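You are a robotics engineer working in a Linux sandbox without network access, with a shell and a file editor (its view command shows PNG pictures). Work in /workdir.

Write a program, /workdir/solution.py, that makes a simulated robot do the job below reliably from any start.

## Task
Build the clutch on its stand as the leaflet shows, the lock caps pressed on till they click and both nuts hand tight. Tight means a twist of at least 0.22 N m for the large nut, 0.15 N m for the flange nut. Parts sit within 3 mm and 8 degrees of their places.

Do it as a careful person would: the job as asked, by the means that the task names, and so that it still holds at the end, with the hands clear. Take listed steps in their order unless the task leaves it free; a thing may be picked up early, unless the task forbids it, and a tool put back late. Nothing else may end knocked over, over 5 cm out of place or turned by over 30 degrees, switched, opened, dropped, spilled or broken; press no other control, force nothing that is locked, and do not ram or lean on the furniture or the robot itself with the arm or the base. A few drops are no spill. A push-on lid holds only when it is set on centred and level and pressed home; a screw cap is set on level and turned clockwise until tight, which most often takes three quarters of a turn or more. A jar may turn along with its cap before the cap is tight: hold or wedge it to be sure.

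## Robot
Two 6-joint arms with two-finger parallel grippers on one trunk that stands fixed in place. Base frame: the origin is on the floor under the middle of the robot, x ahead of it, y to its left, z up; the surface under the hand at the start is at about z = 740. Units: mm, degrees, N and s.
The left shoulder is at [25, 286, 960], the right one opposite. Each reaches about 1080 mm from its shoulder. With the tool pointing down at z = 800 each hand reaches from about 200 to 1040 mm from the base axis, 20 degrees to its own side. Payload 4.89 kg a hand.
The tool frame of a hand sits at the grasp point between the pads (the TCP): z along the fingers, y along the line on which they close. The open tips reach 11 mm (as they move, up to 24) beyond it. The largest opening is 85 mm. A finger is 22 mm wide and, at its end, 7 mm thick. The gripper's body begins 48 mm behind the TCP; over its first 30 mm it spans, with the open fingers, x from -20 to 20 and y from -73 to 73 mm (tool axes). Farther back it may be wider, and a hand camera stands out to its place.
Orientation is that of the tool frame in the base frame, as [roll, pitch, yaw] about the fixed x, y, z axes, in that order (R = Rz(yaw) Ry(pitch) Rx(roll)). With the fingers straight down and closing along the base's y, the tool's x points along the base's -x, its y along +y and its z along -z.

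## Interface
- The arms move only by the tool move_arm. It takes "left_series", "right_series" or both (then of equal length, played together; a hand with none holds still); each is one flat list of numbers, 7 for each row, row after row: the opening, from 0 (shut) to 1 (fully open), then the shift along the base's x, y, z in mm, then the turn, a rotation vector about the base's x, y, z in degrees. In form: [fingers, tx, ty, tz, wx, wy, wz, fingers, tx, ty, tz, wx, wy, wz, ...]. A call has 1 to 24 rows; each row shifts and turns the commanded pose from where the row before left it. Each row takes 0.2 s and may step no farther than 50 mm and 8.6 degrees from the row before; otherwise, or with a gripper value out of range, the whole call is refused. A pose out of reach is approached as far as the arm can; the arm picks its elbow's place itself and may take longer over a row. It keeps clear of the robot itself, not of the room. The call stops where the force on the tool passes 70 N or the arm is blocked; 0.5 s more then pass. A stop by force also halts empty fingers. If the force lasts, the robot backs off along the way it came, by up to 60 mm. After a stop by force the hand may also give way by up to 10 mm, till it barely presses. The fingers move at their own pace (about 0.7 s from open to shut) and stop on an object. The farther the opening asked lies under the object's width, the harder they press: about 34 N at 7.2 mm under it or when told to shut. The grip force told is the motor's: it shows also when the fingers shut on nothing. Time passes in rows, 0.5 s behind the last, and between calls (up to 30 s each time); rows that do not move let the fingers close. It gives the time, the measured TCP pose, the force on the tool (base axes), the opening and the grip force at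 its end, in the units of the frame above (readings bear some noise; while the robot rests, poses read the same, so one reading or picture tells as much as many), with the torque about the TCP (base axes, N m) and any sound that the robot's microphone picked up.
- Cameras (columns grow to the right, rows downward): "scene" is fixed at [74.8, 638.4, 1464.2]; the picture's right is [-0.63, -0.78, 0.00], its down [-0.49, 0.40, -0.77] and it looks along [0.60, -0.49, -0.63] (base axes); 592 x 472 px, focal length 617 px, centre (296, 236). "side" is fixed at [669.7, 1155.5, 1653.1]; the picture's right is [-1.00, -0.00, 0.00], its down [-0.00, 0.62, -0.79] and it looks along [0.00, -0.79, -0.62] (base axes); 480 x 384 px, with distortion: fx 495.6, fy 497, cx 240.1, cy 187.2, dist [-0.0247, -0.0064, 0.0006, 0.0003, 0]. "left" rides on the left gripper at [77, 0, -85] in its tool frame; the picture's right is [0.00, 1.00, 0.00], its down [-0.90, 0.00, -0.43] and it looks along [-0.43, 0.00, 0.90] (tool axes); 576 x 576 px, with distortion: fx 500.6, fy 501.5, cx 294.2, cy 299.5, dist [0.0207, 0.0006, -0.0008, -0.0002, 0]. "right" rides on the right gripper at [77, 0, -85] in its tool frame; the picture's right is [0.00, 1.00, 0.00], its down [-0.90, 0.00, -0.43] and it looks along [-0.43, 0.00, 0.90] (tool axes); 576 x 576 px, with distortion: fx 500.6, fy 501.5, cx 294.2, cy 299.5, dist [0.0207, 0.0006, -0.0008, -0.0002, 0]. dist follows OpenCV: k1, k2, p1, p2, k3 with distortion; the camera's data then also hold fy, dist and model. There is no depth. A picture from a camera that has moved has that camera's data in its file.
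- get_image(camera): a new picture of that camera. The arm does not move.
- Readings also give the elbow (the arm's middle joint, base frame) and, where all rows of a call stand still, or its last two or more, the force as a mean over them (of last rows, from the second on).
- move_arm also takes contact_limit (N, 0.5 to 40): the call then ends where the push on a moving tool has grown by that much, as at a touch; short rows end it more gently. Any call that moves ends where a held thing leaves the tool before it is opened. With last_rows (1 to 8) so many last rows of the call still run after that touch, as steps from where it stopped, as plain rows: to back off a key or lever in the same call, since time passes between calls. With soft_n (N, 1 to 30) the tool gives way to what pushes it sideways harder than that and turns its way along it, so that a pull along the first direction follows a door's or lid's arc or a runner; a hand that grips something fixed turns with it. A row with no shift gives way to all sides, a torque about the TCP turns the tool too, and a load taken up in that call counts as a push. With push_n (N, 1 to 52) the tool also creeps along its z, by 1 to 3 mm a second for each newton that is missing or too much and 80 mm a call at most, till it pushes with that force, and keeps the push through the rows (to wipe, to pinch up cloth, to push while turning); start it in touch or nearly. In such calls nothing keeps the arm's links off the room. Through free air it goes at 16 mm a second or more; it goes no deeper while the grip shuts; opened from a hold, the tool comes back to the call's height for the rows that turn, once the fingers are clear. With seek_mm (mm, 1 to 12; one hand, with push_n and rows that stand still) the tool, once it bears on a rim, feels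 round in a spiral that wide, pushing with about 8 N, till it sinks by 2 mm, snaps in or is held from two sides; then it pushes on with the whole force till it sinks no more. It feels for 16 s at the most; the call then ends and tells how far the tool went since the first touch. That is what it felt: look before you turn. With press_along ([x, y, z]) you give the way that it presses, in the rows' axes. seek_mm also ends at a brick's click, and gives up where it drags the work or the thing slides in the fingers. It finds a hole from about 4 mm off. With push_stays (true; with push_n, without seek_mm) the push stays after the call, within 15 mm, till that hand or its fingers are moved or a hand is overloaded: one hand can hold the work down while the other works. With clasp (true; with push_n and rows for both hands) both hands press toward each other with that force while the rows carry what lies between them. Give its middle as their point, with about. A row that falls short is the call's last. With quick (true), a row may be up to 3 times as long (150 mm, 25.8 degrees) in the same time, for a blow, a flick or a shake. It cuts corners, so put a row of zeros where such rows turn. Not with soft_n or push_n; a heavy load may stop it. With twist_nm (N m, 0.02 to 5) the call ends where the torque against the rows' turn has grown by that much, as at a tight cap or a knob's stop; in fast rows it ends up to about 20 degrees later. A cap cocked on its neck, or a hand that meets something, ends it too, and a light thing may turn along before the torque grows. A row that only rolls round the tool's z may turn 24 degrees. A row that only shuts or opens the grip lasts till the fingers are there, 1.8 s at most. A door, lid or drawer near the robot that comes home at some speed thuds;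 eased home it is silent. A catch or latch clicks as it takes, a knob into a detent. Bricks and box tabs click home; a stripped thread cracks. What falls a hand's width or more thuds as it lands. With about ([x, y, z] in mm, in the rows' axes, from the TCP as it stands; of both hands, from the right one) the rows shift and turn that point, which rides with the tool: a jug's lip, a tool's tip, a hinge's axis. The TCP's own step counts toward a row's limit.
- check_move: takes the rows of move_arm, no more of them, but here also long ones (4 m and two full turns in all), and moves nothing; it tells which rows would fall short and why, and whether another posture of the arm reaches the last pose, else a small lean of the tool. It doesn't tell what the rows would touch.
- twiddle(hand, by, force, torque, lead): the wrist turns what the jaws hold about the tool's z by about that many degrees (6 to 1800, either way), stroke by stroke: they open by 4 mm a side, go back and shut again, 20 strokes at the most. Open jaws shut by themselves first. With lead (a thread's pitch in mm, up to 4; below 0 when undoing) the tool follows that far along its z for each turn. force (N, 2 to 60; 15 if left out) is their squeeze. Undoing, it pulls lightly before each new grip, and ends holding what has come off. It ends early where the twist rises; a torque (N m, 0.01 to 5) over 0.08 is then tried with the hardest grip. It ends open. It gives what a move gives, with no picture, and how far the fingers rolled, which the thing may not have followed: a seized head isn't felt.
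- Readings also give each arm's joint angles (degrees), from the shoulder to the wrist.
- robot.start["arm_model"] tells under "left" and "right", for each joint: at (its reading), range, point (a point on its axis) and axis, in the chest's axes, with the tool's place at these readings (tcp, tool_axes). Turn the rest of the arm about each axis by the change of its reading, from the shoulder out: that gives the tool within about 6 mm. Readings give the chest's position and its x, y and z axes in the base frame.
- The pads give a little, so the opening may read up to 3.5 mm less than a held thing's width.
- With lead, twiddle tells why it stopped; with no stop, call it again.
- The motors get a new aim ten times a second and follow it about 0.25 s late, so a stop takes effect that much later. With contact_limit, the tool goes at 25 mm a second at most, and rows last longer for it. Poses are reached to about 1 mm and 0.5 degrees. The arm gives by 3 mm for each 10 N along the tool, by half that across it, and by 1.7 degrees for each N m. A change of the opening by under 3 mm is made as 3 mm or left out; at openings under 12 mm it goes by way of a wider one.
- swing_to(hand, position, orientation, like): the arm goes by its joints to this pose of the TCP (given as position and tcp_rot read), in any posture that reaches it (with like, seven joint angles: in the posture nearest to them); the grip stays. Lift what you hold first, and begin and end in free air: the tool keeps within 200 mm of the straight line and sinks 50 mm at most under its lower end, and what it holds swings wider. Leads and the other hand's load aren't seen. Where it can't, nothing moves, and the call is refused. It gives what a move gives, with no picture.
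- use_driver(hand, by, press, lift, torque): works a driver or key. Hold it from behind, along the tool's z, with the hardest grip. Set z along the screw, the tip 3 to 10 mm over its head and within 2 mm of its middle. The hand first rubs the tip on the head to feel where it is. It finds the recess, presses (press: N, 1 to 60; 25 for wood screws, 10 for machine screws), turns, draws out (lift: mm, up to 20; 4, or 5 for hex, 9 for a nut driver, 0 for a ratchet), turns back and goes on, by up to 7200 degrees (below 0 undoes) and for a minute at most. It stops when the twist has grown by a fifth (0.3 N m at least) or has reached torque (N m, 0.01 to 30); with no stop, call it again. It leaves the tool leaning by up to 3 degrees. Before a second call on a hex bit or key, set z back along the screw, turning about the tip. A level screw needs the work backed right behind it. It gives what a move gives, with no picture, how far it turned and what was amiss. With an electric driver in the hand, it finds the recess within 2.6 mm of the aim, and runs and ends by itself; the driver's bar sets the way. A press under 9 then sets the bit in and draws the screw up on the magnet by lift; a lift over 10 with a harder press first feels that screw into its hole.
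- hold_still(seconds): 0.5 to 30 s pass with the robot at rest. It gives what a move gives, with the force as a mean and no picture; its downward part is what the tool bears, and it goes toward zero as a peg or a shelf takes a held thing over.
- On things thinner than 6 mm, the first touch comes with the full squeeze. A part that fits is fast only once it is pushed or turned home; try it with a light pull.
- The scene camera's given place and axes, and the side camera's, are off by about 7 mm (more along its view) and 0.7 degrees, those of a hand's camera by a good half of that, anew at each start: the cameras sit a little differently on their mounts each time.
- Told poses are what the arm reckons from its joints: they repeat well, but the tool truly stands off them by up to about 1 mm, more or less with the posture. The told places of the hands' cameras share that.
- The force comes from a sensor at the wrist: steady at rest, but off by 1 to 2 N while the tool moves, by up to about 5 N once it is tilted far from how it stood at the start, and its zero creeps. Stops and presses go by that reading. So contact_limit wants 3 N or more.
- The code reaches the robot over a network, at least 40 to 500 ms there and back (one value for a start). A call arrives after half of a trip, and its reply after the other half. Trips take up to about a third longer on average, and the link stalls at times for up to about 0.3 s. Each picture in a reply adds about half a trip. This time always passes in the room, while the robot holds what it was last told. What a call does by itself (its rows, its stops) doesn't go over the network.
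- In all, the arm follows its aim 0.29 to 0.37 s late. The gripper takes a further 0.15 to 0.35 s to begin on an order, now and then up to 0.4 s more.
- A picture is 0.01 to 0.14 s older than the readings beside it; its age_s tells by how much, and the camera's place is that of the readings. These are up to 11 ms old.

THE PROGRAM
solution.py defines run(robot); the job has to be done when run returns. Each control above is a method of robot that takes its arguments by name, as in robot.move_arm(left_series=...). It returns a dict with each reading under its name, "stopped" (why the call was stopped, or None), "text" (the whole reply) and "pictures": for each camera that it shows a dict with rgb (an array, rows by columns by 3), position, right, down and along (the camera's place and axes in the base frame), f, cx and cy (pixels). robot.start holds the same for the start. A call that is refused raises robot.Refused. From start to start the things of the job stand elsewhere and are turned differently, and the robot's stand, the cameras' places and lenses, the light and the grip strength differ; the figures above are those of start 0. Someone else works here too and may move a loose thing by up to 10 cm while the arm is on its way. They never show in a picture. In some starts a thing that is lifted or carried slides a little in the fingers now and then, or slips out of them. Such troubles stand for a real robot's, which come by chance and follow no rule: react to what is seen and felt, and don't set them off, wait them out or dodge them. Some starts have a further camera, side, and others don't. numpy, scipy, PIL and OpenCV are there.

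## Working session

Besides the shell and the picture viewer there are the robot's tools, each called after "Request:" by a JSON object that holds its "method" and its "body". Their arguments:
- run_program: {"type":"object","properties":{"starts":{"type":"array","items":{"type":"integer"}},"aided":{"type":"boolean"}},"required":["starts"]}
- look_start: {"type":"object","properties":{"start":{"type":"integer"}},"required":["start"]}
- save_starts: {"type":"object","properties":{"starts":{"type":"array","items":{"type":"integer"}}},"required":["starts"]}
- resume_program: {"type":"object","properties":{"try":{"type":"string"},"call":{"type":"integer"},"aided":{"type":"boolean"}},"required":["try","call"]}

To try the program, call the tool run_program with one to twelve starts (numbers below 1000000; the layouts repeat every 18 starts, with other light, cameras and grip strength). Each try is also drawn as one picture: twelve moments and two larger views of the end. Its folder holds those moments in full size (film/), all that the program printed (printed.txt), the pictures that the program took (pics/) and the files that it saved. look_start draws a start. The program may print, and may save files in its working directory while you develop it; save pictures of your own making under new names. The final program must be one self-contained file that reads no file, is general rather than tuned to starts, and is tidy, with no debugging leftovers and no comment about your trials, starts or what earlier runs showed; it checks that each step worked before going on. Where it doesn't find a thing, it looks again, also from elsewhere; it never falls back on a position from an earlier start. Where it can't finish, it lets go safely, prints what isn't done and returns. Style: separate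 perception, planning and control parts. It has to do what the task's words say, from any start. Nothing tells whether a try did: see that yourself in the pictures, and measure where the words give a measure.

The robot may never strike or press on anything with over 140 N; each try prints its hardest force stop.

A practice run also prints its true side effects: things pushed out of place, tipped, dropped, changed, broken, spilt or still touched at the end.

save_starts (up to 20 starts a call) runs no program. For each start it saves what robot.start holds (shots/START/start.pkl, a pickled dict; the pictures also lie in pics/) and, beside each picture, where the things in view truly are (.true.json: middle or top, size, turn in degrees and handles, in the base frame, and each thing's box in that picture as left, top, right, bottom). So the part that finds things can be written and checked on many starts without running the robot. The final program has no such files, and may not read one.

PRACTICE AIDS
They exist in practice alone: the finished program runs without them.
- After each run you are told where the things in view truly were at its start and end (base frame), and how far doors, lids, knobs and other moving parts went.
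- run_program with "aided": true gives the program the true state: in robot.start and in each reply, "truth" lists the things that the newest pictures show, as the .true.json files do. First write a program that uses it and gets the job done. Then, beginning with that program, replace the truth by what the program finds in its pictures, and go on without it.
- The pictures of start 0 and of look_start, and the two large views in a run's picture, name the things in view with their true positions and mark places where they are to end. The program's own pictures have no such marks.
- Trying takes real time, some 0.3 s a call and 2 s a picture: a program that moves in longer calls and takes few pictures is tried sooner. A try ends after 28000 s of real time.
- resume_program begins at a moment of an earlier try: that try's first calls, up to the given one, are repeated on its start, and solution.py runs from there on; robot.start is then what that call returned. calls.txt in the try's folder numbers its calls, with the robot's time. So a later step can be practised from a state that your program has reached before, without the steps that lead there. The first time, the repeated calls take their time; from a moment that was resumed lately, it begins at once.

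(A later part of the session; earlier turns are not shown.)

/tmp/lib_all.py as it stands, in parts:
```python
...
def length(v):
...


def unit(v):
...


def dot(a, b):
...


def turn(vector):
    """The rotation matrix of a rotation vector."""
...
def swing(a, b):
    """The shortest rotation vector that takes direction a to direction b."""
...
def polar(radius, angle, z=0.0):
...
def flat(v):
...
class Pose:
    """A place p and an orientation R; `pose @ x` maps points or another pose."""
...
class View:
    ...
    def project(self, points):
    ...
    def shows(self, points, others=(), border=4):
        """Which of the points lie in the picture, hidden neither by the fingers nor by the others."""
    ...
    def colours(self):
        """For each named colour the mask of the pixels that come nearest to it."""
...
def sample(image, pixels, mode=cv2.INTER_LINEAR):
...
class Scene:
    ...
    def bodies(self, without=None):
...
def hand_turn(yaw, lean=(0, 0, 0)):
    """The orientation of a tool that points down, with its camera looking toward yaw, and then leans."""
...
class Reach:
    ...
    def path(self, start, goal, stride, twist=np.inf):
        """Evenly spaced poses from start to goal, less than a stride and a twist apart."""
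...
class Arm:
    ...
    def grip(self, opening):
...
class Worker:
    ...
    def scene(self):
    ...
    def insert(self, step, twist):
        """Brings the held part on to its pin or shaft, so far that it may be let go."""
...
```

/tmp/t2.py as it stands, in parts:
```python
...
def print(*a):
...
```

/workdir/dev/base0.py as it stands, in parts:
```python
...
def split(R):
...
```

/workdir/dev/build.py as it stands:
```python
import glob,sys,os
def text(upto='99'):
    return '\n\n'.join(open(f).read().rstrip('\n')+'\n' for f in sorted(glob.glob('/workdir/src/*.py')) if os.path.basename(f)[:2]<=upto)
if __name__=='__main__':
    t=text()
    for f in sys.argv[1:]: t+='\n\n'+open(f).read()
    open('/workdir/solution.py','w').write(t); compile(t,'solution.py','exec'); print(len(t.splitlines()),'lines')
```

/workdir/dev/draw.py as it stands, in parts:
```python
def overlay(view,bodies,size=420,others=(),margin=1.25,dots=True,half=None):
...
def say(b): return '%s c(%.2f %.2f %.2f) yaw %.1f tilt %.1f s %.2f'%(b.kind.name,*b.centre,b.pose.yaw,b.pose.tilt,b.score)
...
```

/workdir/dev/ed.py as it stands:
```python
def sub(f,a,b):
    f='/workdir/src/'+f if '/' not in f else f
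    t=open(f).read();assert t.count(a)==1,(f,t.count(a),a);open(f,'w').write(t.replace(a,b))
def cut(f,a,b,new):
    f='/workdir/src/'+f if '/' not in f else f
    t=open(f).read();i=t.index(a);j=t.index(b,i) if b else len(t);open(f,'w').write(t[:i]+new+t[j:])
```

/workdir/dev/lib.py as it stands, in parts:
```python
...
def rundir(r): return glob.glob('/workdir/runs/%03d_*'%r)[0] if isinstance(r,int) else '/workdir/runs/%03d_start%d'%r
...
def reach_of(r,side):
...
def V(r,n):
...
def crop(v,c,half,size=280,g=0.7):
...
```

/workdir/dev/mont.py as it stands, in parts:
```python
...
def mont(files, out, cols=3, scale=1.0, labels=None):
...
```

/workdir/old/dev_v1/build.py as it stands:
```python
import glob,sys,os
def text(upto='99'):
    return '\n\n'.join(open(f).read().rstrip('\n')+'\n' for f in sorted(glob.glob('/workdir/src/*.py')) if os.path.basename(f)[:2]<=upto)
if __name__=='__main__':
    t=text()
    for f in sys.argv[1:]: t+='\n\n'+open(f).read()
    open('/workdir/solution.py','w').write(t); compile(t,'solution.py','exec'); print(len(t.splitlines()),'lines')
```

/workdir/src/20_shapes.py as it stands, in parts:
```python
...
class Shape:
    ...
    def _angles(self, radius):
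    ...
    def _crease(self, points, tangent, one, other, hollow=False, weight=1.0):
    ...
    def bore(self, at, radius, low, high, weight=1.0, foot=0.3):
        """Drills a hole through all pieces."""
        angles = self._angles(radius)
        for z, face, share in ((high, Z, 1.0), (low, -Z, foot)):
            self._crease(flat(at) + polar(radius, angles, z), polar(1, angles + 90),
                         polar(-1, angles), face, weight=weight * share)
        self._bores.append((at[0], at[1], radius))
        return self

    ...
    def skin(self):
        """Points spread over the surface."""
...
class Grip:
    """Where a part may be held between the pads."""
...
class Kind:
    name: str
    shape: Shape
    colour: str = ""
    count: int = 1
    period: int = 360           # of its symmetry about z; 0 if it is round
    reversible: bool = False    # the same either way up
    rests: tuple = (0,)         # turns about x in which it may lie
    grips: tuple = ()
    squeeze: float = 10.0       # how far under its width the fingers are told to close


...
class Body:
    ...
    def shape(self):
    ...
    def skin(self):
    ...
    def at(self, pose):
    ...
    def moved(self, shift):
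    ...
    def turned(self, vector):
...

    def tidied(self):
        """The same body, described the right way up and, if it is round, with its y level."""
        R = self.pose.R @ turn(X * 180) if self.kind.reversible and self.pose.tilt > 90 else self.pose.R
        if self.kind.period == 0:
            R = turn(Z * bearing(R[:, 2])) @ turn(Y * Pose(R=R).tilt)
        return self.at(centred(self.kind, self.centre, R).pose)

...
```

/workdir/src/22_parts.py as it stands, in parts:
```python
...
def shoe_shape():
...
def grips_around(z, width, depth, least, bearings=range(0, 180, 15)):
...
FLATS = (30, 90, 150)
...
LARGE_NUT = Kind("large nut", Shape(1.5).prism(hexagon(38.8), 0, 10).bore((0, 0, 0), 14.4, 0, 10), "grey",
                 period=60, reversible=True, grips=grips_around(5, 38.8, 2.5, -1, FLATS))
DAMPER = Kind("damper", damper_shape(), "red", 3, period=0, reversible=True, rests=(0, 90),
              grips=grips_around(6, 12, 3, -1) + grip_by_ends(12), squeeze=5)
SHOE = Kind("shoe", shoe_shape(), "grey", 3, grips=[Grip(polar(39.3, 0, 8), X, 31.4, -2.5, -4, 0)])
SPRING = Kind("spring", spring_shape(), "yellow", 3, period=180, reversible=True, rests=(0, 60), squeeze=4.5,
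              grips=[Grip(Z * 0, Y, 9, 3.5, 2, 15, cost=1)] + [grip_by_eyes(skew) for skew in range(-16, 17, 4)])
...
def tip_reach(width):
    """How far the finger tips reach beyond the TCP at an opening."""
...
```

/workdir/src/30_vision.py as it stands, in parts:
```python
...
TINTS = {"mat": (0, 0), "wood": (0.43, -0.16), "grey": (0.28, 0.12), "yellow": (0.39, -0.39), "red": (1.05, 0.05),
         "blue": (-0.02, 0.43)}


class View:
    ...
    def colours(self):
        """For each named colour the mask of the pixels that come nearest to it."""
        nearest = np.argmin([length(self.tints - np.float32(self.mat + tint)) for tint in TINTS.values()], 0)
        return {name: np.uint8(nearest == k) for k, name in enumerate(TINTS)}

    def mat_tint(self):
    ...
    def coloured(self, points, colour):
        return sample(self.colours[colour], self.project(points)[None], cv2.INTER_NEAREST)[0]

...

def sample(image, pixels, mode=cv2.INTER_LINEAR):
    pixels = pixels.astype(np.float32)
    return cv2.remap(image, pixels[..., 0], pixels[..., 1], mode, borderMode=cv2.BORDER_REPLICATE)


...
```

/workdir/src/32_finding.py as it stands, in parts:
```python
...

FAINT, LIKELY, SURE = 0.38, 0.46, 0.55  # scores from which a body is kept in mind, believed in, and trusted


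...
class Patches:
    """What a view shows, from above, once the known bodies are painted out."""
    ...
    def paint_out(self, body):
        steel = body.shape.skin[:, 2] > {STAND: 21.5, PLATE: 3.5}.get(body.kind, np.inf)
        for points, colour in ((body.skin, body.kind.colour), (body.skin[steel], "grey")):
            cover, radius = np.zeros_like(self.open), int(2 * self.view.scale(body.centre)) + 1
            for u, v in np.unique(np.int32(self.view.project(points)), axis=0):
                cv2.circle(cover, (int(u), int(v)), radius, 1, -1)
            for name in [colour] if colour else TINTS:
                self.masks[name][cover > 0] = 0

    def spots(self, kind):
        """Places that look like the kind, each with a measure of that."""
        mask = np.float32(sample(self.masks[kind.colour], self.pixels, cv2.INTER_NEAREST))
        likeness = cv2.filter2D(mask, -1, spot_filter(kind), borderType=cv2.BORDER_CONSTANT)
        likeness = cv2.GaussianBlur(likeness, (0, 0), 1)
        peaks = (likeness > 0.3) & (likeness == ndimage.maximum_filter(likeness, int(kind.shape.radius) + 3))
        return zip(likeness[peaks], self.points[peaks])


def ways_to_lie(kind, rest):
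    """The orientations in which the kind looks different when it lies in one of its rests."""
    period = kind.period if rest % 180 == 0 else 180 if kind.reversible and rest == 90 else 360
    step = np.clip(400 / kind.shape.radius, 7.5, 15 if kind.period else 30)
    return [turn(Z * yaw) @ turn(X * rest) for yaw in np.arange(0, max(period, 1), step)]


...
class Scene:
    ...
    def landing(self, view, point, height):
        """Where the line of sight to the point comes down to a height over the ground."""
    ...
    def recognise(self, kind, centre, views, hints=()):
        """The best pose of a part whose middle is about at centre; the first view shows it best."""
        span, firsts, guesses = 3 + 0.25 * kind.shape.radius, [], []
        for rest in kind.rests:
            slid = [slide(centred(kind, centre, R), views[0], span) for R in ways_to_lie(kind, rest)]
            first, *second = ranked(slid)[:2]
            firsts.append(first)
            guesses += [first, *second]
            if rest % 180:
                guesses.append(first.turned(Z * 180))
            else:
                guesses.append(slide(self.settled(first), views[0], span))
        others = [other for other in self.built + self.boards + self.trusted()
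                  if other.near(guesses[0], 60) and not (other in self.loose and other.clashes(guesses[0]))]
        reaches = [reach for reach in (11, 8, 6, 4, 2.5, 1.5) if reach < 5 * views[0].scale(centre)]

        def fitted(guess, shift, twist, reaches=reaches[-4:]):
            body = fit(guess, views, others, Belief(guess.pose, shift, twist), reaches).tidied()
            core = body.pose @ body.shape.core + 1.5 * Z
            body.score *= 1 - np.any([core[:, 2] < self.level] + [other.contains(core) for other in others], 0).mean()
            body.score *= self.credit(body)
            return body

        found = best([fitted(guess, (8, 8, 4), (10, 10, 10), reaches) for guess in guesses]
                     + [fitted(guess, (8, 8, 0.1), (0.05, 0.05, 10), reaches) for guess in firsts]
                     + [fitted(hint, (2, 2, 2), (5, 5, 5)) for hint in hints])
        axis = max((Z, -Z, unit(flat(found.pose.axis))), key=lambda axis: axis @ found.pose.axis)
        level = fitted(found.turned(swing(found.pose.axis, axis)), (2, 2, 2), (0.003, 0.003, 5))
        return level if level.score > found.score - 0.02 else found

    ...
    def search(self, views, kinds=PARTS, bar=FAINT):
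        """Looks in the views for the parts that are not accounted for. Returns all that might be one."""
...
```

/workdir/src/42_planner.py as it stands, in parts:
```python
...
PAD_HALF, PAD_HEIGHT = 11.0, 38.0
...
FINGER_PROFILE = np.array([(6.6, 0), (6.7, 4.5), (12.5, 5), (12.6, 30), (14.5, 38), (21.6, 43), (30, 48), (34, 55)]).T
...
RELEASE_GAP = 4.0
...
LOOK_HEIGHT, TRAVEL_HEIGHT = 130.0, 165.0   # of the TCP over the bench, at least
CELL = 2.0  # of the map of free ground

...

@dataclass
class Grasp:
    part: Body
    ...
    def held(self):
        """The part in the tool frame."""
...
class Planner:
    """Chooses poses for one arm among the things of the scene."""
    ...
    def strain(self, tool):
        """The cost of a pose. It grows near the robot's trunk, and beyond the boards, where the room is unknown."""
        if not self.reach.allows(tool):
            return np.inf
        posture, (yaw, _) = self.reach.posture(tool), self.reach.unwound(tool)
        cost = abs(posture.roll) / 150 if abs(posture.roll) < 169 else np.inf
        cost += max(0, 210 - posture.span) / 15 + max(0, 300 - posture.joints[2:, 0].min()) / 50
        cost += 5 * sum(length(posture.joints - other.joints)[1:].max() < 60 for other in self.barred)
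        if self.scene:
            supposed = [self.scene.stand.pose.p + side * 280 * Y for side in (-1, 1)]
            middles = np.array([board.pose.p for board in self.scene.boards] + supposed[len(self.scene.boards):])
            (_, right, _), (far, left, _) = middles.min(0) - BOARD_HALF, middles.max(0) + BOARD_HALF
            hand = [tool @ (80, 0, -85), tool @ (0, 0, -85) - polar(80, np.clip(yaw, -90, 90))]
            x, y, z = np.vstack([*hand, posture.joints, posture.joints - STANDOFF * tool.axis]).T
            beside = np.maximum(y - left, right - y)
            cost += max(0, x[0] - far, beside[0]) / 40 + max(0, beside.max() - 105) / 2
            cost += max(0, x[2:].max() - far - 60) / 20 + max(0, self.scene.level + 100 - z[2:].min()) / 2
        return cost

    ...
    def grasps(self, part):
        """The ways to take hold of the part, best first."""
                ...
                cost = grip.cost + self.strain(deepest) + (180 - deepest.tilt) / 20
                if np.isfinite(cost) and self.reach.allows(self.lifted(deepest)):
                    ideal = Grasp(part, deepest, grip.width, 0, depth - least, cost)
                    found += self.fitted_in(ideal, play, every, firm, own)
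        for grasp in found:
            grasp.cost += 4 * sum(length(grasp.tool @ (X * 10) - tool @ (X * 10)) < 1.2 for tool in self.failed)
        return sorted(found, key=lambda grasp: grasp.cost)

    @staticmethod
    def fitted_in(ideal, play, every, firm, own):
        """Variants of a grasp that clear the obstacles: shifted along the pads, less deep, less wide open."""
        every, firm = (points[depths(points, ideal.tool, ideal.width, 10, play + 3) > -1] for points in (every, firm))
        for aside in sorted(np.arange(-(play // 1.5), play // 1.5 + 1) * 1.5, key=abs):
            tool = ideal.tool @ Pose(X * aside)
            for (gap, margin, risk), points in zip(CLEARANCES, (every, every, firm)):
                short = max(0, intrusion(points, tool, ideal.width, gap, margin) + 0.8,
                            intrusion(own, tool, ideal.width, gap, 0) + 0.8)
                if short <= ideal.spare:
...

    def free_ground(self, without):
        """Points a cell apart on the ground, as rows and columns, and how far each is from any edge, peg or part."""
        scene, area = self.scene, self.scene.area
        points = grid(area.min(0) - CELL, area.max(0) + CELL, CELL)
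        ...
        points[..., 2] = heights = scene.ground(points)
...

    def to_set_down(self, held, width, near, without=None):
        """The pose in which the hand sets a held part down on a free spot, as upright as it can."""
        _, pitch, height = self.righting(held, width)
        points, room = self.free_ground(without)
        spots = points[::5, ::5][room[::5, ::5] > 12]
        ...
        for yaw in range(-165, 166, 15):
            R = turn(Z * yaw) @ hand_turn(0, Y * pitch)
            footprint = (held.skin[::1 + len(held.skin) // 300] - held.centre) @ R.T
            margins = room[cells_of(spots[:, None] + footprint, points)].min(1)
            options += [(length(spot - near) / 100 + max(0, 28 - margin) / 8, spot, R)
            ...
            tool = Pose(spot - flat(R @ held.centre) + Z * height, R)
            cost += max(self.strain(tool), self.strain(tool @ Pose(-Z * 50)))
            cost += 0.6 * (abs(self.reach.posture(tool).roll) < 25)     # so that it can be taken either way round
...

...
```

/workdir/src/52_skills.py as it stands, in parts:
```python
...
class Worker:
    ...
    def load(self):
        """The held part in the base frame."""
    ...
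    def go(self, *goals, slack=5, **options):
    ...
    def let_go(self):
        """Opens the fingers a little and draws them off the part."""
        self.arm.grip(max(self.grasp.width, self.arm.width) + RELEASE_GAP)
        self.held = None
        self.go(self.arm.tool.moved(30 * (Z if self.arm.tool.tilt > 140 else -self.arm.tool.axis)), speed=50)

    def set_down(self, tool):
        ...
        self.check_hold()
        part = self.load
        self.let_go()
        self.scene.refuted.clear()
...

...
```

View /workdir/view/a.png

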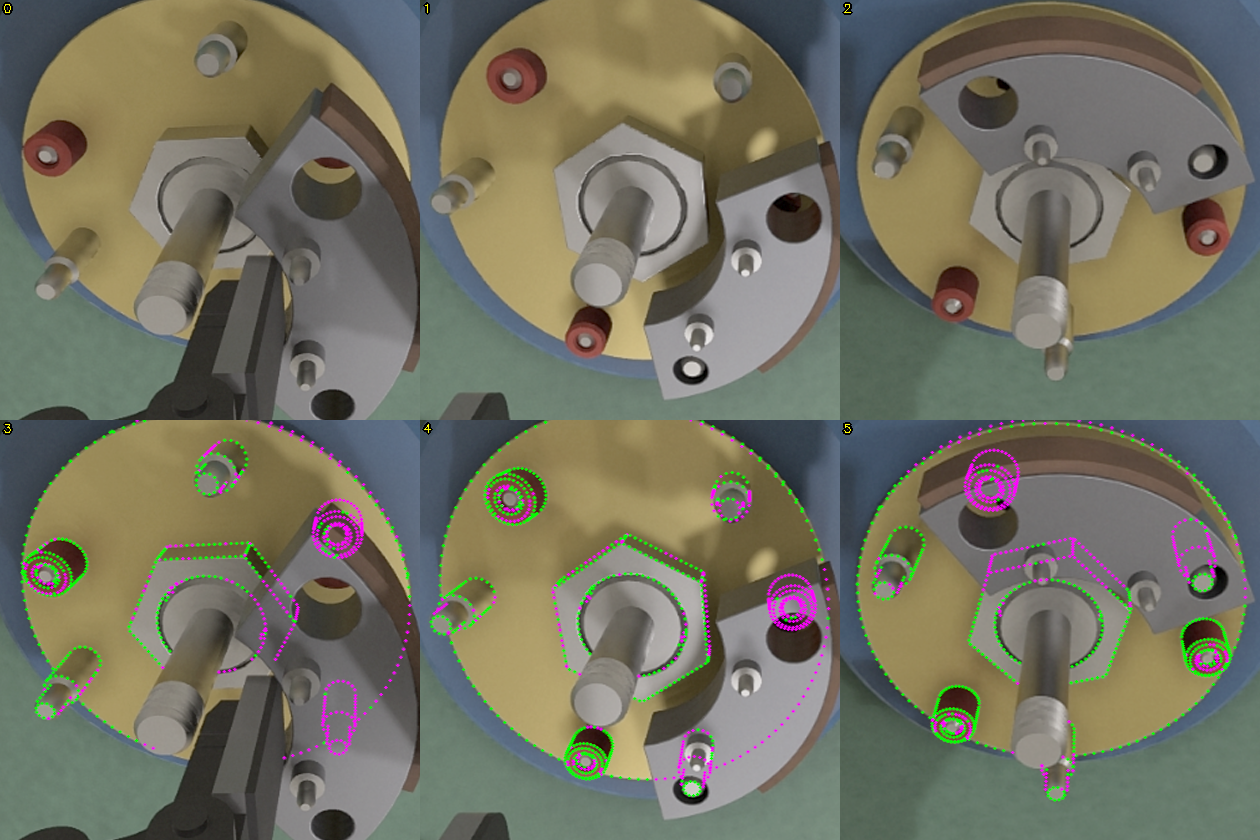

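```bash
cd /workdir; cat > /tmp/a.py <<'E'
exec(open('/workdir/dev/lib.py').read())
R=(39,79);ims=[];L=[]
c=np.array([763.5,-3.5,785])
for f in sorted(glob.glob(rundir(R)+'/v*.pkl')):
    n=int(f[-7:-4])
    if n<190: continue
    v=V(R,n)
    if v.shows(c[None],[v.load] if v.load else [],10)[0] and (n<195 or n>245): ims.append(crop(v,c,16,200));L.append(str(n))
mont(ims[:18],'/workdir/view/a.png',6,labels=L)
r=reach_of(R,'right');print(r.hand,r.wrist,r.upper,r.fore)
E
dev/py /tmp/a.py
```

```text
242.0570399999999 99.96350000000001 424.9797616839433 391.9606209070351
```

View /workdir/view/a.png

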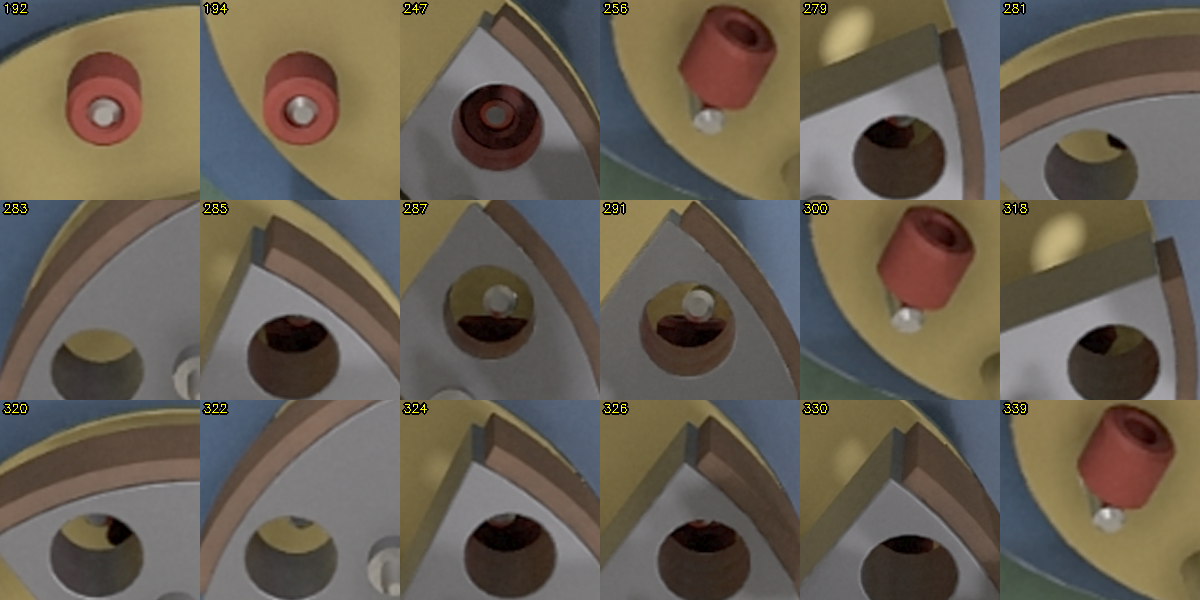

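```bash
cd /workdir; cat > /tmp/e.py <<'E'
import sys;sys.path.insert(0,'/workdir/dev')
from ed import *
sub('20_shapes.py','''    rests: tuple = (0,)         # turns about x in which it may lie
''','''    rests: tuple = (0,)         # turns in which it often lies
    upsets: tuple = ()          # and those in which it may lie after a fall
    tips_about: tuple = (1, 0, 0)
''')
sub('22_parts.py','''SHOE = Kind("shoe", shoe_shape(), "grey", 3, grips=[Grip(polar(39.3, 0, 8), X, 31.4, -2.5, -4, 0)])
''','''SHOE = Kind("shoe", shoe_shape(), "grey", 3, upsets=(90, -90, 158, 50, -50, -135), tips_about=(0, 1, 0),
            grips=[Grip(polar(39.3, 0, 8), X, 31.4, -2.5, -4, 0)])
''')
sub('32_finding.py','turn(Z * yaw) @ turn(X * rest) for','turn(Z * yaw) @ turn(unit(kind.tips_about) * rest) for')
sub('32_finding.py','''        span, firsts, guesses = 3 + 0.25 * kind.shape.radius, [], []
        for rest in kind.rests:
''','''        found = self.match(kind, kind.rests, centre, views, hints)
        if kind.upsets and found.score < PLAIN:
            upset = self.match(kind, kind.upsets, centre, views)
            return upset if upset.score > max(LIKELY, found.score + 0.05) else found
        return found

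    def match(self, kind, rests, centre, views, hints=()):
        """The best pose of the part in one of the rests, or near one of the hints."""
        span, firsts, guesses = 3 + 0.25 * kind.shape.radius, [], []
        for rest in rests:
''')
sub('32_finding.py','''FAINT, LIKELY, SURE = 0.38, 0.46, 0.55  # scores from which a body is kept in mind, believed in, and trusted
''','''# Scores from which a body is kept in mind, believed in, trusted, and taken to be the right way up.
FAINT, LIKELY, SURE, PLAIN = 0.38, 0.46, 0.55, 0.7
''')
E
python3 /tmp/e.py
cat > /tmp/a.py <<'E'
exec(open('/workdir/dev/lib.py').read())
ims=[]
for s,ns,c in((76,(655,657),(652,44,800)),(84,(597,599),(680,-35,800)),(84,(530,532),(538,0,757)),(82,(618,620),(639,-73,759)),(83,(592,594),(702,-54,759)),(78,(489,491),(677,-80,759)),(78,(510,512),(677,-80,759))):
    R=(39,s);vs=[V(R,n) for n in ns if os.path.exists(rundir(R)+'/v%03d.pkl'%n)];sc=vs[0].scene;c=np.array(c,float)
    sc.loose=[b for b in sc.loose if length(b.centre-c)>25]
    t=time.time();b=sc.recognise(SHOE,c+(3,-3,-4),vs);t=time.time()-t
    t2=time.time();L=sc.search(vs,[SHOE]);t2=time.time()-t2
    print(s,say(b),'%.1fs'%t,'| search %.1fs'%t2,[say(x) for x in L])
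    print('   spots',[[ '%.2f@%.0f'%(l,length(sc.landing(v,p,13)-c)) for l,p in Patches(v,sc.level+15,sc.built).spots(SHOE) if length(p-c)<60] for v in vs])
    ims.append(overlay(vs[-1],[b],260))
mont(ims,'/workdir/view/a.png',4)
E
dev/py /tmp/a.py
```

```text
76 shoe c(649.67 42.22 791.05) yaw 167.3 tilt 163.8 s 0.72 5.6s | search 7.7s ['shoe c(649.67 42.23 791.02) yaw 167.2 tilt 163.8 s 0.72']
   spots [['1.14@14'], ['0.94@14']]
84 shoe c(677.89 -37.32 790.37) yaw -167.8 tilt 162.4 s 0.75 5.2s | search 12.0s ['shoe c(677.90 -37.32 790.34) yaw -167.8 tilt 162.4 s 0.75']
   spots [['1.13@11'], ['1.19@15']]
84 shoe c(538.68 -0.73 760.50) yaw 151.7 tilt 22.2 s 0.58 3.7s | search 4.8s ['shoe c(542.66 -1.71 750.94) yaw -28.4 tilt 157.5 s 0.72']
   spots [['1.05@5'], ['1.07@5']]
82 shoe c(638.00 -73.50 759.95) yaw -44.7 tilt 90.0 s 0.55 3.4s | search 27.0s ['shoe c(638.00 -73.51 759.94) yaw -44.7 tilt 90.0 s 0.55']
   spots [['0.82@8'], ['0.77@11']]
83 shoe c(701.44 -53.04 758.71) yaw -168.4 tilt 90.0 s 0.51 4.0s | search 30.2s ['shoe c(701.44 -53.04 758.70) yaw -168.4 tilt 90.0 s 0.51']
   spots [['0.85@12'], ['0.81@9']]
78 shoe c(676.36 -75.20 752.37) yaw 83.3 tilt 0.0 s 0.06 4.5s | search 8.8s ['shoe c(708.15 6.80 790.27) yaw 85.4 tilt 162.5 s 0.71']
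   spots [[], []]
78 shoe c(679.68 -86.35 752.68) yaw 112.5 tilt 0.0 s 0.06 4.7s | search 11.3s ['shoe c(708.65 5.79 789.29) yaw 85.9 tilt 162.4 s 0.71']
   spots [['0.32@32'], []]
```

View /workdir/view/a.png

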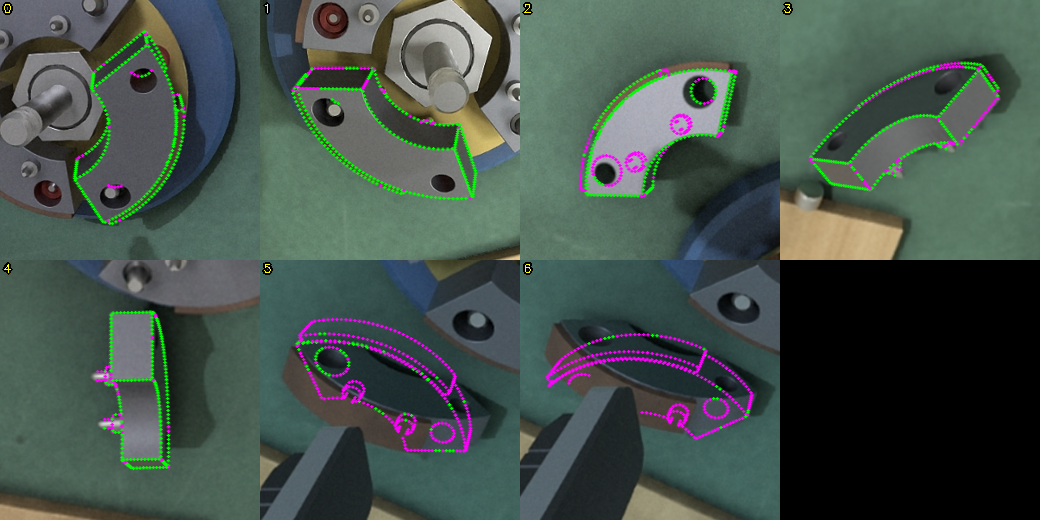

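```bash
cd /workdir; cat > /tmp/a.py <<'E'
exec(open('/workdir/dev/lib.py').read())
pal=dict(mat=(60,120,60),wood=(120,180,220),grey=(200,200,200),yellow=(0,255,255),red=(0,0,255),blue=(255,0,0))
ims=[];R=(39,78);c=np.array((677,-80,759.));L=[]
for f in sorted(glob.glob(rundir(R)+'/v*.pkl')):
    n=int(f[-7:-4])
    if n<225: continue
    v=V(R,n)
    if v.shows(c+polar(35,np.arange(0,360,45)),[v.load] if v.load else [],10).all(): L.append(n)
print(L)
for n in L[::max(1,len(L)//5)][:5]:
    v=V(R,n);a=crop(v,c,60,220);cols=v.colours
    v.rgb=np.uint8(sum(cols[k][...,None]*np.array(pal[k][::-1]) for k in pal));ims.append(np.vstack([a,crop(v,c,60,220)]))
cv2.imwrite('/workdir/view/a.png',np.hstack(ims))
# lining tints
for s in range(75,87):
    R=(38,s);T=[];W=[]
    for f in sorted(glob.glob(rundir(R)+'/v*.pkl'))[50:110:3]:
        v=V(R,int(f[-7:-4]))
        for b in v.scene.built+v.scene.loose:
            if b.kind is SHOE:
                a=np.arange(-15,45,3);p=b.pose@polar(55.3,a,8);ok=(dot(unit(v.pose.p-p),polar(1,a)@b.pose.R.T)>.4)&v.shows(p,v.scene.bodies())
                if ok.any(): T+=list(sample(v.tints,v.project(p[ok])[None])[0]-v.mat)
        W+=list((v.tints-v.mat)[v.colours['wood']>0][::500])
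    if T: print(s,len(T),np.percentile(T,(15,50,85),0).T.ravel(),'wood',np.percentile(W,(3,50,97),0).T.ravel())
E
dev/py /tmp/a.py
```

```text
[226, 276, 278, 290, 292, 296, 345, 347, 359, 361, 365, 371]
77 5 [ 0.5   0.52  0.52 -0.13 -0.08 -0.04] wood [ 0.35  0.42  0.46 -0.21 -0.15 -0.06]
79 20 [ 0.53  0.58  0.63 -0.23 -0.15 -0.09] wood [ 0.37  0.42  0.47 -0.21 -0.15 -0.06]
80 11 [ 0.59  0.6   0.62 -0.24 -0.23 -0.2 ] wood [ 0.36  0.42  0.47 -0.22 -0.14 -0.05]
85 3 [ 0.51  0.51  0.51 -0.07 -0.06 -0.05] wood [ 0.35  0.43  0.47 -0.22 -0.16 -0.06]
86 29 [ 0.46  0.5   0.53 -0.06 -0.05 -0.04] wood [ 0.37  0.42  0.46 -0.21 -0.13 -0.06]
```

View /workdir/view/a.png

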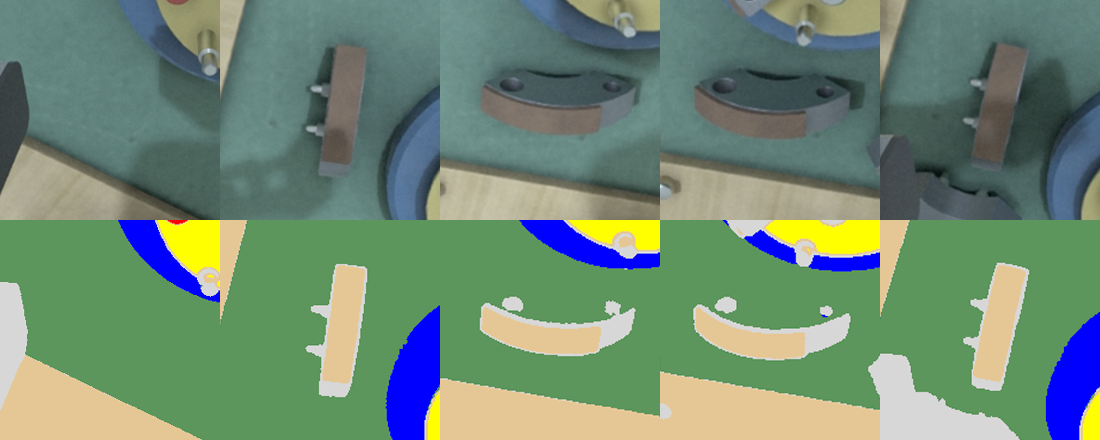

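```bash
cd /workdir; cat > /tmp/e.py <<'E'
import sys;sys.path.insert(0,'/workdir/dev')
from ed import *
sub('20_shapes.py','''        """Drills a hole through all pieces."""
        angles = self._angles(radius)
        for z, face, share in ((high, Z, 1.0), (low, -Z, foot)):
            self._crease(flat(at) + polar(radius, angles, z), polar(1, angles + 90),
                         polar(-1, angles), face, weight=weight * share)
''','''        """Drills a hole through all pieces. `foot` is the weight of its far edge when that is seen from above."""
        angles = self._angles(radius)
        wall = polar(-1, angles)
        for z, faces, share in ((high, (wall, Z), 1.0), (low, (wall, -Z), foot), (low, (-Z, -Z), 1.0 - foot)):
            self._crease(flat(at) + polar(radius, angles, z), polar(1, angles + 90), *faces, weight=weight * share)
''')
sub('20_shapes.py','''    colour: str = ""
''','''    colour: str = ""            # one or more names
''')
sub('22_parts.py','shoe_shape(), "grey", 3','shoe_shape(), "grey brown", 3')
sub('30_vision.py','''        return {name: np.uint8(nearest == k) for k, name in enumerate(TINTS)}
''','''        masks = {name: np.uint8(nearest == k) for k, name in enumerate(TINTS)}
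        return {**masks, "brown": masks["wood"] * ((self.tints - self.mat).sum(-1) > BROWN)}
''')
sub('30_vision.py','''         "blue": (-0.02, 0.43)}
''','''         "blue": (-0.02, 0.43)}
BROWN = 0.45    # the sum of the two from which it is a shoe's lining rather than wood
''')
sub('30_vision.py','sample(self.colours[colour], self','sample(mask_of(self.colours, colour), self')
sub('30_vision.py','''def sample(image''','''def mask_of(masks, colour):
    return sum(masks[name] for name in colour.split())


def sample(image''')
sub('32_finding.py','for name in [colour] if colour else TINTS:','for name in colour.split() or self.masks:')
sub('32_finding.py','sample(self.masks[kind.colour], ','sample(mask_of(self.masks, kind.colour), ')
E
python3 /tmp/e.py
cat > /tmp/a.py <<'E'
exec(open('/workdir/dev/lib.py').read())
ims=[]
for s,ns,c in((76,(655,657),(652,44,800)),(84,(530,532),(538,0,757)),(82,(618,620),(639,-73,759)),(83,(592,594),(702,-54,759)),(78,(276,278),(677,-80,759)),(78,(290,292),(677,-80,759)),(78,(296,),(677,-80,759)),(78,(359,361),(677,-80,759))):
    R=(39,s);vs=[V(R,n) for n in ns if os.path.exists(rundir(R)+'/v%03d.pkl'%n)];sc=vs[0].scene;c=np.array(c,float)
    sc.loose=[b for b in sc.loose if length(b.centre-c)>25]
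    t=time.time();b=sc.recognise(SHOE,c+(3,-3,-4),vs);t=time.time()-t
    print(s,say(b),'%.1fs'%t,'spots',[[ '%.2f@%.0f'%(l,length(sc.landing(v,p,13)-c)) for l,p in Patches(v,sc.level+15,sc.built).spots(SHOE) if length(p-c)<60] for v in vs])
    if s==78: v=vs[0];print('  tint',np.median(sample(v.tints,v.project(b.pose@polar(55,np.arange(-15,45,3),8))[None])[0]-v.mat,0))
    ims.append(overlay(vs[-1],[b],260))
mont(ims,'/workdir/view/a.png',4)
E
dev/py /tmp/a.py
```

```text
76 shoe c(649.66 42.23 790.89) yaw 165.9 tilt 163.4 s 0.79 6.2s spots [['1.15@14'], ['1.00@14']]
84 shoe c(542.63 -1.72 751.12) yaw -29.0 tilt 157.2 s 0.80 4.5s spots [['1.09@5'], ['1.11@5']]
82 shoe c(638.11 -73.55 759.57) yaw -44.7 tilt 90.0 s 0.55 3.9s spots [['0.82@8'], ['0.77@11']]
83 shoe c(701.22 -52.99 759.20) yaw -168.1 tilt 90.0 s 0.48 3.6s spots [['0.85@12'], ['0.81@9']]
78 shoe c(680.44 -78.31 758.13) yaw 101.0 tilt 90.0 s 0.55 2.3s spots [['0.72@8'], ['0.69@9']]
  tint [ 0.52 -0.05]
78 shoe c(680.42 -77.89 759.00) yaw 100.3 tilt 90.0 s 0.53 2.5s spots [['0.52@16'], ['0.74@10']]
  tint [ 0.53 -0.09]
78 shoe c(680.49 -78.52 759.52) yaw 100.2 tilt 90.0 s 0.54 3.1s spots [['0.76@9']]
  tint [ 0.53 -0.05]
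78 shoe c(678.23 -80.54 758.25) yaw 99.8 tilt 90.0 s 0.49 3.7s spots [['0.57@17'], ['0.73@11']]
  tint [ 0.53 -0.07]
```

View /workdir/view/a.png

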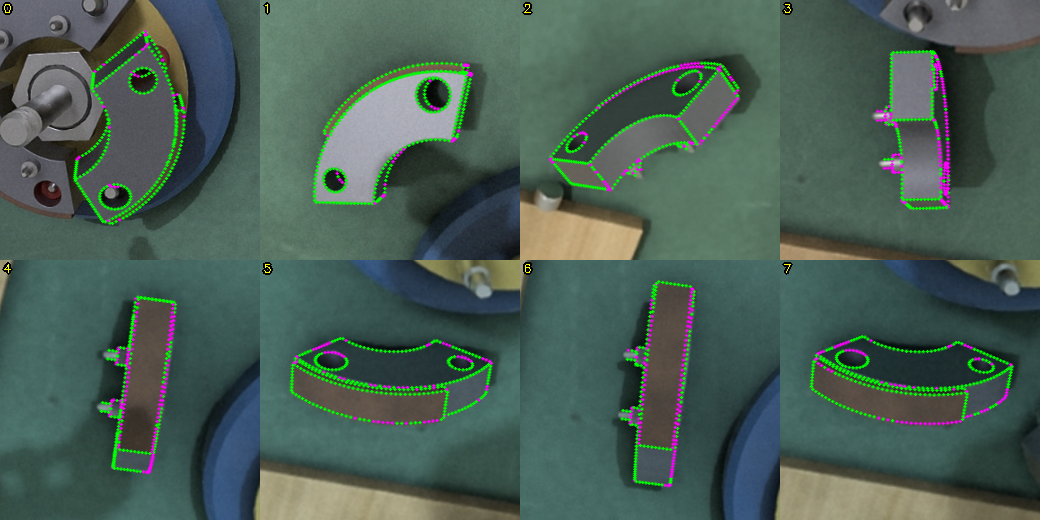

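```bash
cd /workdir; for d in runs/0*; do case $d in runs/039*|runs/037*|runs/036*) continue;; esac; cat $d/printed.txt 2>/dev/null; done | grep "slipped" | sort | uniq -c
cat > /tmp/e.py <<'E'
import sys;sys.path.insert(0,'/workdir/dev')
from ed import *
sub('30_vision.py','BROWN = 0.45','BROWN = 0.39')
sub('22_parts.py','''            grips=[Grip(polar(39.3, 0, 8), X, 31.4, -2.5, -4, 0)])
''','''            grips=[Grip(polar(39.3, 0, 8), X, 31.4, -2.5, -4, 0), Grip(polar(29, 0, 18.2), Y, 32.4, 1.4, 0, 6, cost=8)]
            + [Grip(polar(41, angle, 8), Z, 16, 4.5, -5, 6, abs(angle) / 40) for angle in (0, -43, 43)])
''')
sub('22_parts.py','''                 period=60, reversible=True, grips=grips_around(5, 38.8, 2.5, -1, FLATS))
''','''                 period=60, reversible=True, upsets=(90,),
                 grips=grips_around(5, 38.8, 2.5, -1, FLATS) + [Grip(Z * 5, Z, 10, -4, -12, 3)])
''')
sub('20_shapes.py','''    def tidied(self):''','''    def toppled(self):
        """The body once it has tipped upright over its lowest point, if it is of a kind that does."""
        foot = self.skin[np.argmin(self.skin[:, 2])]
        return self.at(self.pose.turned(swing(self.tidied().pose.axis, Z), foot)) if self.kind.upsets else self

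    def tidied(self):''')
sub('32_finding.py','''            upset = self.match(kind, kind.upsets, centre, views)
''','''            upset = self.match(kind, kind.upsets, centre, views, [hint for hint in hints if hint.pose.tilt > 40])
            upset.score *= 1 + 0.2 * length(flat(upset.pose.axis)) ** 2    # on edge, its sides mirror the ground
''')
cut('42_planner.py','''    @staticmethod
    def righting''','''    def free_ground''','''    def righting(self, held, width):
        """The cost and the turn of the hand that best stand a held part up, and the TCP's height for it."""
        corners = np.array([(x * PAD_HALF, y * ((width + RELEASE_GAP) / 2 + out), tip_reach(width) - up)
                            for x in (-1, 1) for y in (-1, 1) for out, up in FINGER_PROFILE.T])
        leans = [Y * pitch for pitch in range(-33, 67, 3)] + ([Y * 75, X * 45, X * -45] if held.kind.upsets else [])
        options = []
        for lean in leans:
            R = hand_turn(0, lean)
            part, tips = (held.skin @ R[2]).min(), (corners @ R[2]).min() - 0.5
            tilt, height = Pose(R=R @ held.pose.R).tilt, -min(part, tips)
            tilt = min(tilt, 180 - tilt) if held.kind.reversible else tilt
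            stoop = max(0, WRIST_HEIGHT - height + self.reach.hand * R[2, 2])
            options.append((tilt / 8 + max(0, part - tips) / 1.5 + stoop / 2 + length(lean) / 100, R, height))
        return min(options, key=lambda option: option[0])

''')
sub('42_planner.py','self.scene.level + 100 - z[2:]','self.scene.level + WRIST_HEIGHT - z[2:]')
sub('42_planner.py','''CELL = 2.0 ''','''WRIST_HEIGHT = 100.0
CELL = 2.0 ''')
sub('42_planner.py','''        _, pitch, height = self.righting(held, width)
''','''        _, leaning, height = self.righting(held, width)
        placed = held.at(Pose(R=leaning) @ held.pose)
        outline = np.vstack([placed.skin, placed.toppled().skin])[::1 + len(held.skin) // 150] - placed.centre
''')
sub('42_planner.py','''            R = turn(Z * yaw) @ hand_turn(0, Y * pitch)
            footprint = (held.skin[::1 + len(held.skin) // 300] - held.centre) @ R.T
''','''            R, footprint = turn(Z * yaw) @ leaning, outline @ turn(Z * yaw).T
''')
sub('42_planner.py','self.strain(tool @ Pose(-Z * 50)))','self.strain(tool @ Pose(-Z * (20 + retreat(held)))))')
sub('42_planner.py','''@dataclass
class Grasp:''','''def retreat(part):
    """How far a leaning hand draws back from a part that it has let go."""
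    return max(30, 1.7 * part.shape.radius * bool(part.kind.upsets))


@dataclass
class Grasp:''')
sub('52_skills.py','''        self.arm.grip(max(self.grasp.width, self.arm.width) + RELEASE_GAP)
        self.held = None
        self.go(self.arm.tool.moved(30 * (Z if self.arm.tool.tilt > 140 else -self.arm.tool.axis)), speed=50)
''','''        arm, part = self.arm, self.held
        arm.grip(max(self.grasp.width, arm.width) + RELEASE_GAP)
        self.held = None
        self.go(arm.tool.moved(30 * Z if arm.tool.tilt > 140 else -retreat(part) * arm.tool.axis), speed=50)
''')
sub('52_skills.py','''        part = self.load
        self.let_go()''','''        part = self.load.toppled()
        self.let_go()''')
E
python3 /tmp/e.py
cat > /tmp/a.py <<'E'
exec(open('/workdir/dev/lib.py').read())
for s,ns,c in((76,(655,657),(652,44,800)),(84,(597,599),(680,-35,800)),(84,(530,532),(538,0,757)),(82,(618,620),(639,-73,759)),(83,(592,594),(702,-54,759)),(78,(276,278),(677,-80,759)),(80,(309,311),(586,-95,806))):
    R=(39,s);vs=[V(R,n) for n in ns];sc=vs[0].scene;c=np.array(c,float)
    sc.loose=[b for b in sc.loose if length(b.centre-c)>25]
    b=sc.recognise(SHOE,c+(3,-3,-4),vs);sc.loose.append(b);pl=Planner(reach_of(R,'right'),sc);t=time.time()
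    G=pl.grasps(b);G.sort(key=lambda g:g.cost+pl.righting(g.held,g.width)[0]);print(s,say(b),len(G))
    for g in islice(filter(pl.open_above,G),3):
        rc,Rr,h=pl.righting(g.held,g.width);T=pl.to_set_down(g.held,g.width,b.centre,b)
        print('   w %.0f gap %d cost %.1f spare %.1f lean %.0f | right %.1f lean %.0f tilt %.0f h %.0f'%(g.width,g.gap,g.cost,g.spare,180-g.tool.tilt,rc,180-Pose(R=Rr).tilt,Pose(R=Rr@g.held.pose.R).tilt,h),T and (T.p,'%.1f'%pl.strain(T)),'%.0fs'%(time.time()-t))
E
dev/py /tmp/a.py
```

```text
      1   the damper has slipped from the fingers
      2   the drum has slipped from the fingers
      1   the flange nut has slipped from the fingers
      1   the large nut has slipped from the fingers
     10   the lock cap has slipped from the fingers
      3   the retaining ring has slipped from the fingers
     13   the shoe has slipped from the fingers
      5   the spring has slipped from the fingers
      1   the washer has slipped from the fingers
      1 the washer has slipped from the fingers
76 shoe c(649.66 42.23 790.89) yaw 165.9 tilt 163.4 s 0.81 16
   w 31 gap 10 cost 1.8 spare 0.7 lean 15 | right 12.2 lean 75 tilt 92 h 49 (array([484.12,  63.37, 789.61]), '0.2') 1s
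   w 31 gap 10 cost 1.3 spare 1.3 lean 14 | right 12.8 lean 75 tilt 97 h 49 (array([484.37,  62.94, 789.83]), '0.2') 2s
   w 31 gap 10 cost 1.2 spare 1.5 lean 15 | right 13.5 lean 75 tilt 102 h 49 (array([484.46,  72.79, 789.83]), '0.2') 3s
84 shoe c(677.93 -37.26 790.20) yaw -169.6 tilt 162.2 s 0.82 14
   w 31 gap 10 cost 2.0 spare 1.7 lean 25 | right 11.0 lean 75 tilt 82 h 48 (array([514.16, -17.73, 788.17]), '0.2') 2s
   w 31 gap 10 cost 1.5 spare 1.6 lean 20 | right 12.0 lean 75 tilt 90 h 49 (array([514.08, -17.6 , 789.24]), '0.2') 3s
   w 31 gap 10 cost 1.4 spare 1.5 lean 18 | right 12.6 lean 75 tilt 95 h 49 (array([513.99, -17.45, 789.74]), '0.2') 4s
84 shoe c(542.63 -1.72 751.12) yaw -29.0 tilt 157.2 s 0.82 10
   w 31 gap 10 cost 1.4 spare 1.5 lean 25 | right 12.6 lean 75 tilt 95 h 49 (array([514.  ,   2.55, 789.72]), '0.2') 2s
   w 31 gap 10 cost 1.4 spare 1.5 lean 23 | right 13.2 lean 75 tilt 100 h 49 (array([513.97,  -7.41, 789.9 ]), '0.2') 2s
   w 31 gap 10 cost 2.3 spare 1.5 lean 25 | right 12.6 lean 75 tilt 95 h 48 (array([520.51,   6.44, 788.69]), '0.2') 3s
82 shoe c(638.11 -73.55 759.57) yaw -44.7 tilt 90.0 s 0.66 424
   w 16 gap 10 cost 1.3 spare 9.5 lean 0 | right 6.1 lean 45 tilt 45 h 36 (array([546.37, -98.8 , 775.39]), '1.1') 4s
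   w 16 gap 10 cost 1.3 spare 9.5 lean 0 | right 6.1 lean 45 tilt 45 h 38 (array([593.1 , -94.92, 777.6 ]), '0.6') 5s
   w 16 gap 10 cost 1.5 spare 9.5 lean 5 | right 6.1 lean 45 tilt 45 h 37 (array([ 547.25, -100.32,  777.08]), '1.1') 7s
83 shoe c(701.22 -52.99 759.20) yaw -168.1 tilt 90.0 s 0.58 444
   w 16 gap 10 cost 1.6 spare 9.5 lean 0 | right 6.1 lean 45 tilt 45 h 38 (array([715.7 , -94.19, 777.32]), '0.3') 3s
   w 16 gap 10 cost 1.7 spare 9.5 lean 0 | right 6.1 lean 45 tilt 45 h 36 (array([668.16, -64.78, 775.62]), '0.3') 4s
   w 16 gap 10 cost 1.7 spare 9.5 lean 0 | right 6.1 lean 45 tilt 45 h 36 (array([668.26, -46.29, 775.62]), '0.2') 6s
78 shoe c(680.44 -78.31 758.13) yaw 101.0 tilt 90.0 s 0.66 363
   w 16 gap 10 cost 0.1 spare 9.5 lean 0 | right 6.1 lean 45 tilt 45 h 38 (array([607.7 , -60.88, 777.29]), '0.2') 2s
   w 16 gap 10 cost 0.3 spare 9.5 lean 5 | right 6.1 lean 45 tilt 45 h 39 (array([607.23, -70.99, 778.47]), '0.2') 4s
   w 16 gap 10 cost 0.3 spare 9.5 lean 5 | right 6.1 lean 45 tilt 45 h 39 (array([608.17, -60.8 , 778.26]), '0.2') 5s
80 shoe c(585.76 -94.70 802.18) yaw 119.1 tilt 10.4 s 0.84 182
   w 32 gap 10 cost 9.1 spare 1.4 lean 10 | right 0.0 lean 0 tilt 0 h 40 (array([505.5 , -53.93, 780.51]), '0.4') 2s
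   w 32 gap 10 cost 9.2 spare 1.4 lean 10 | right 0.0 lean 0 tilt 0 h 40 (array([484.57, -56.98, 780.51]), '0.5') 3s
   w 32 gap 10 cost 9.3 spare 0.9 lean 8 | right 0.0 lean 3 tilt 0 h 41 (array([506.53, -54.53, 781.04]), '0.4') 4s
```

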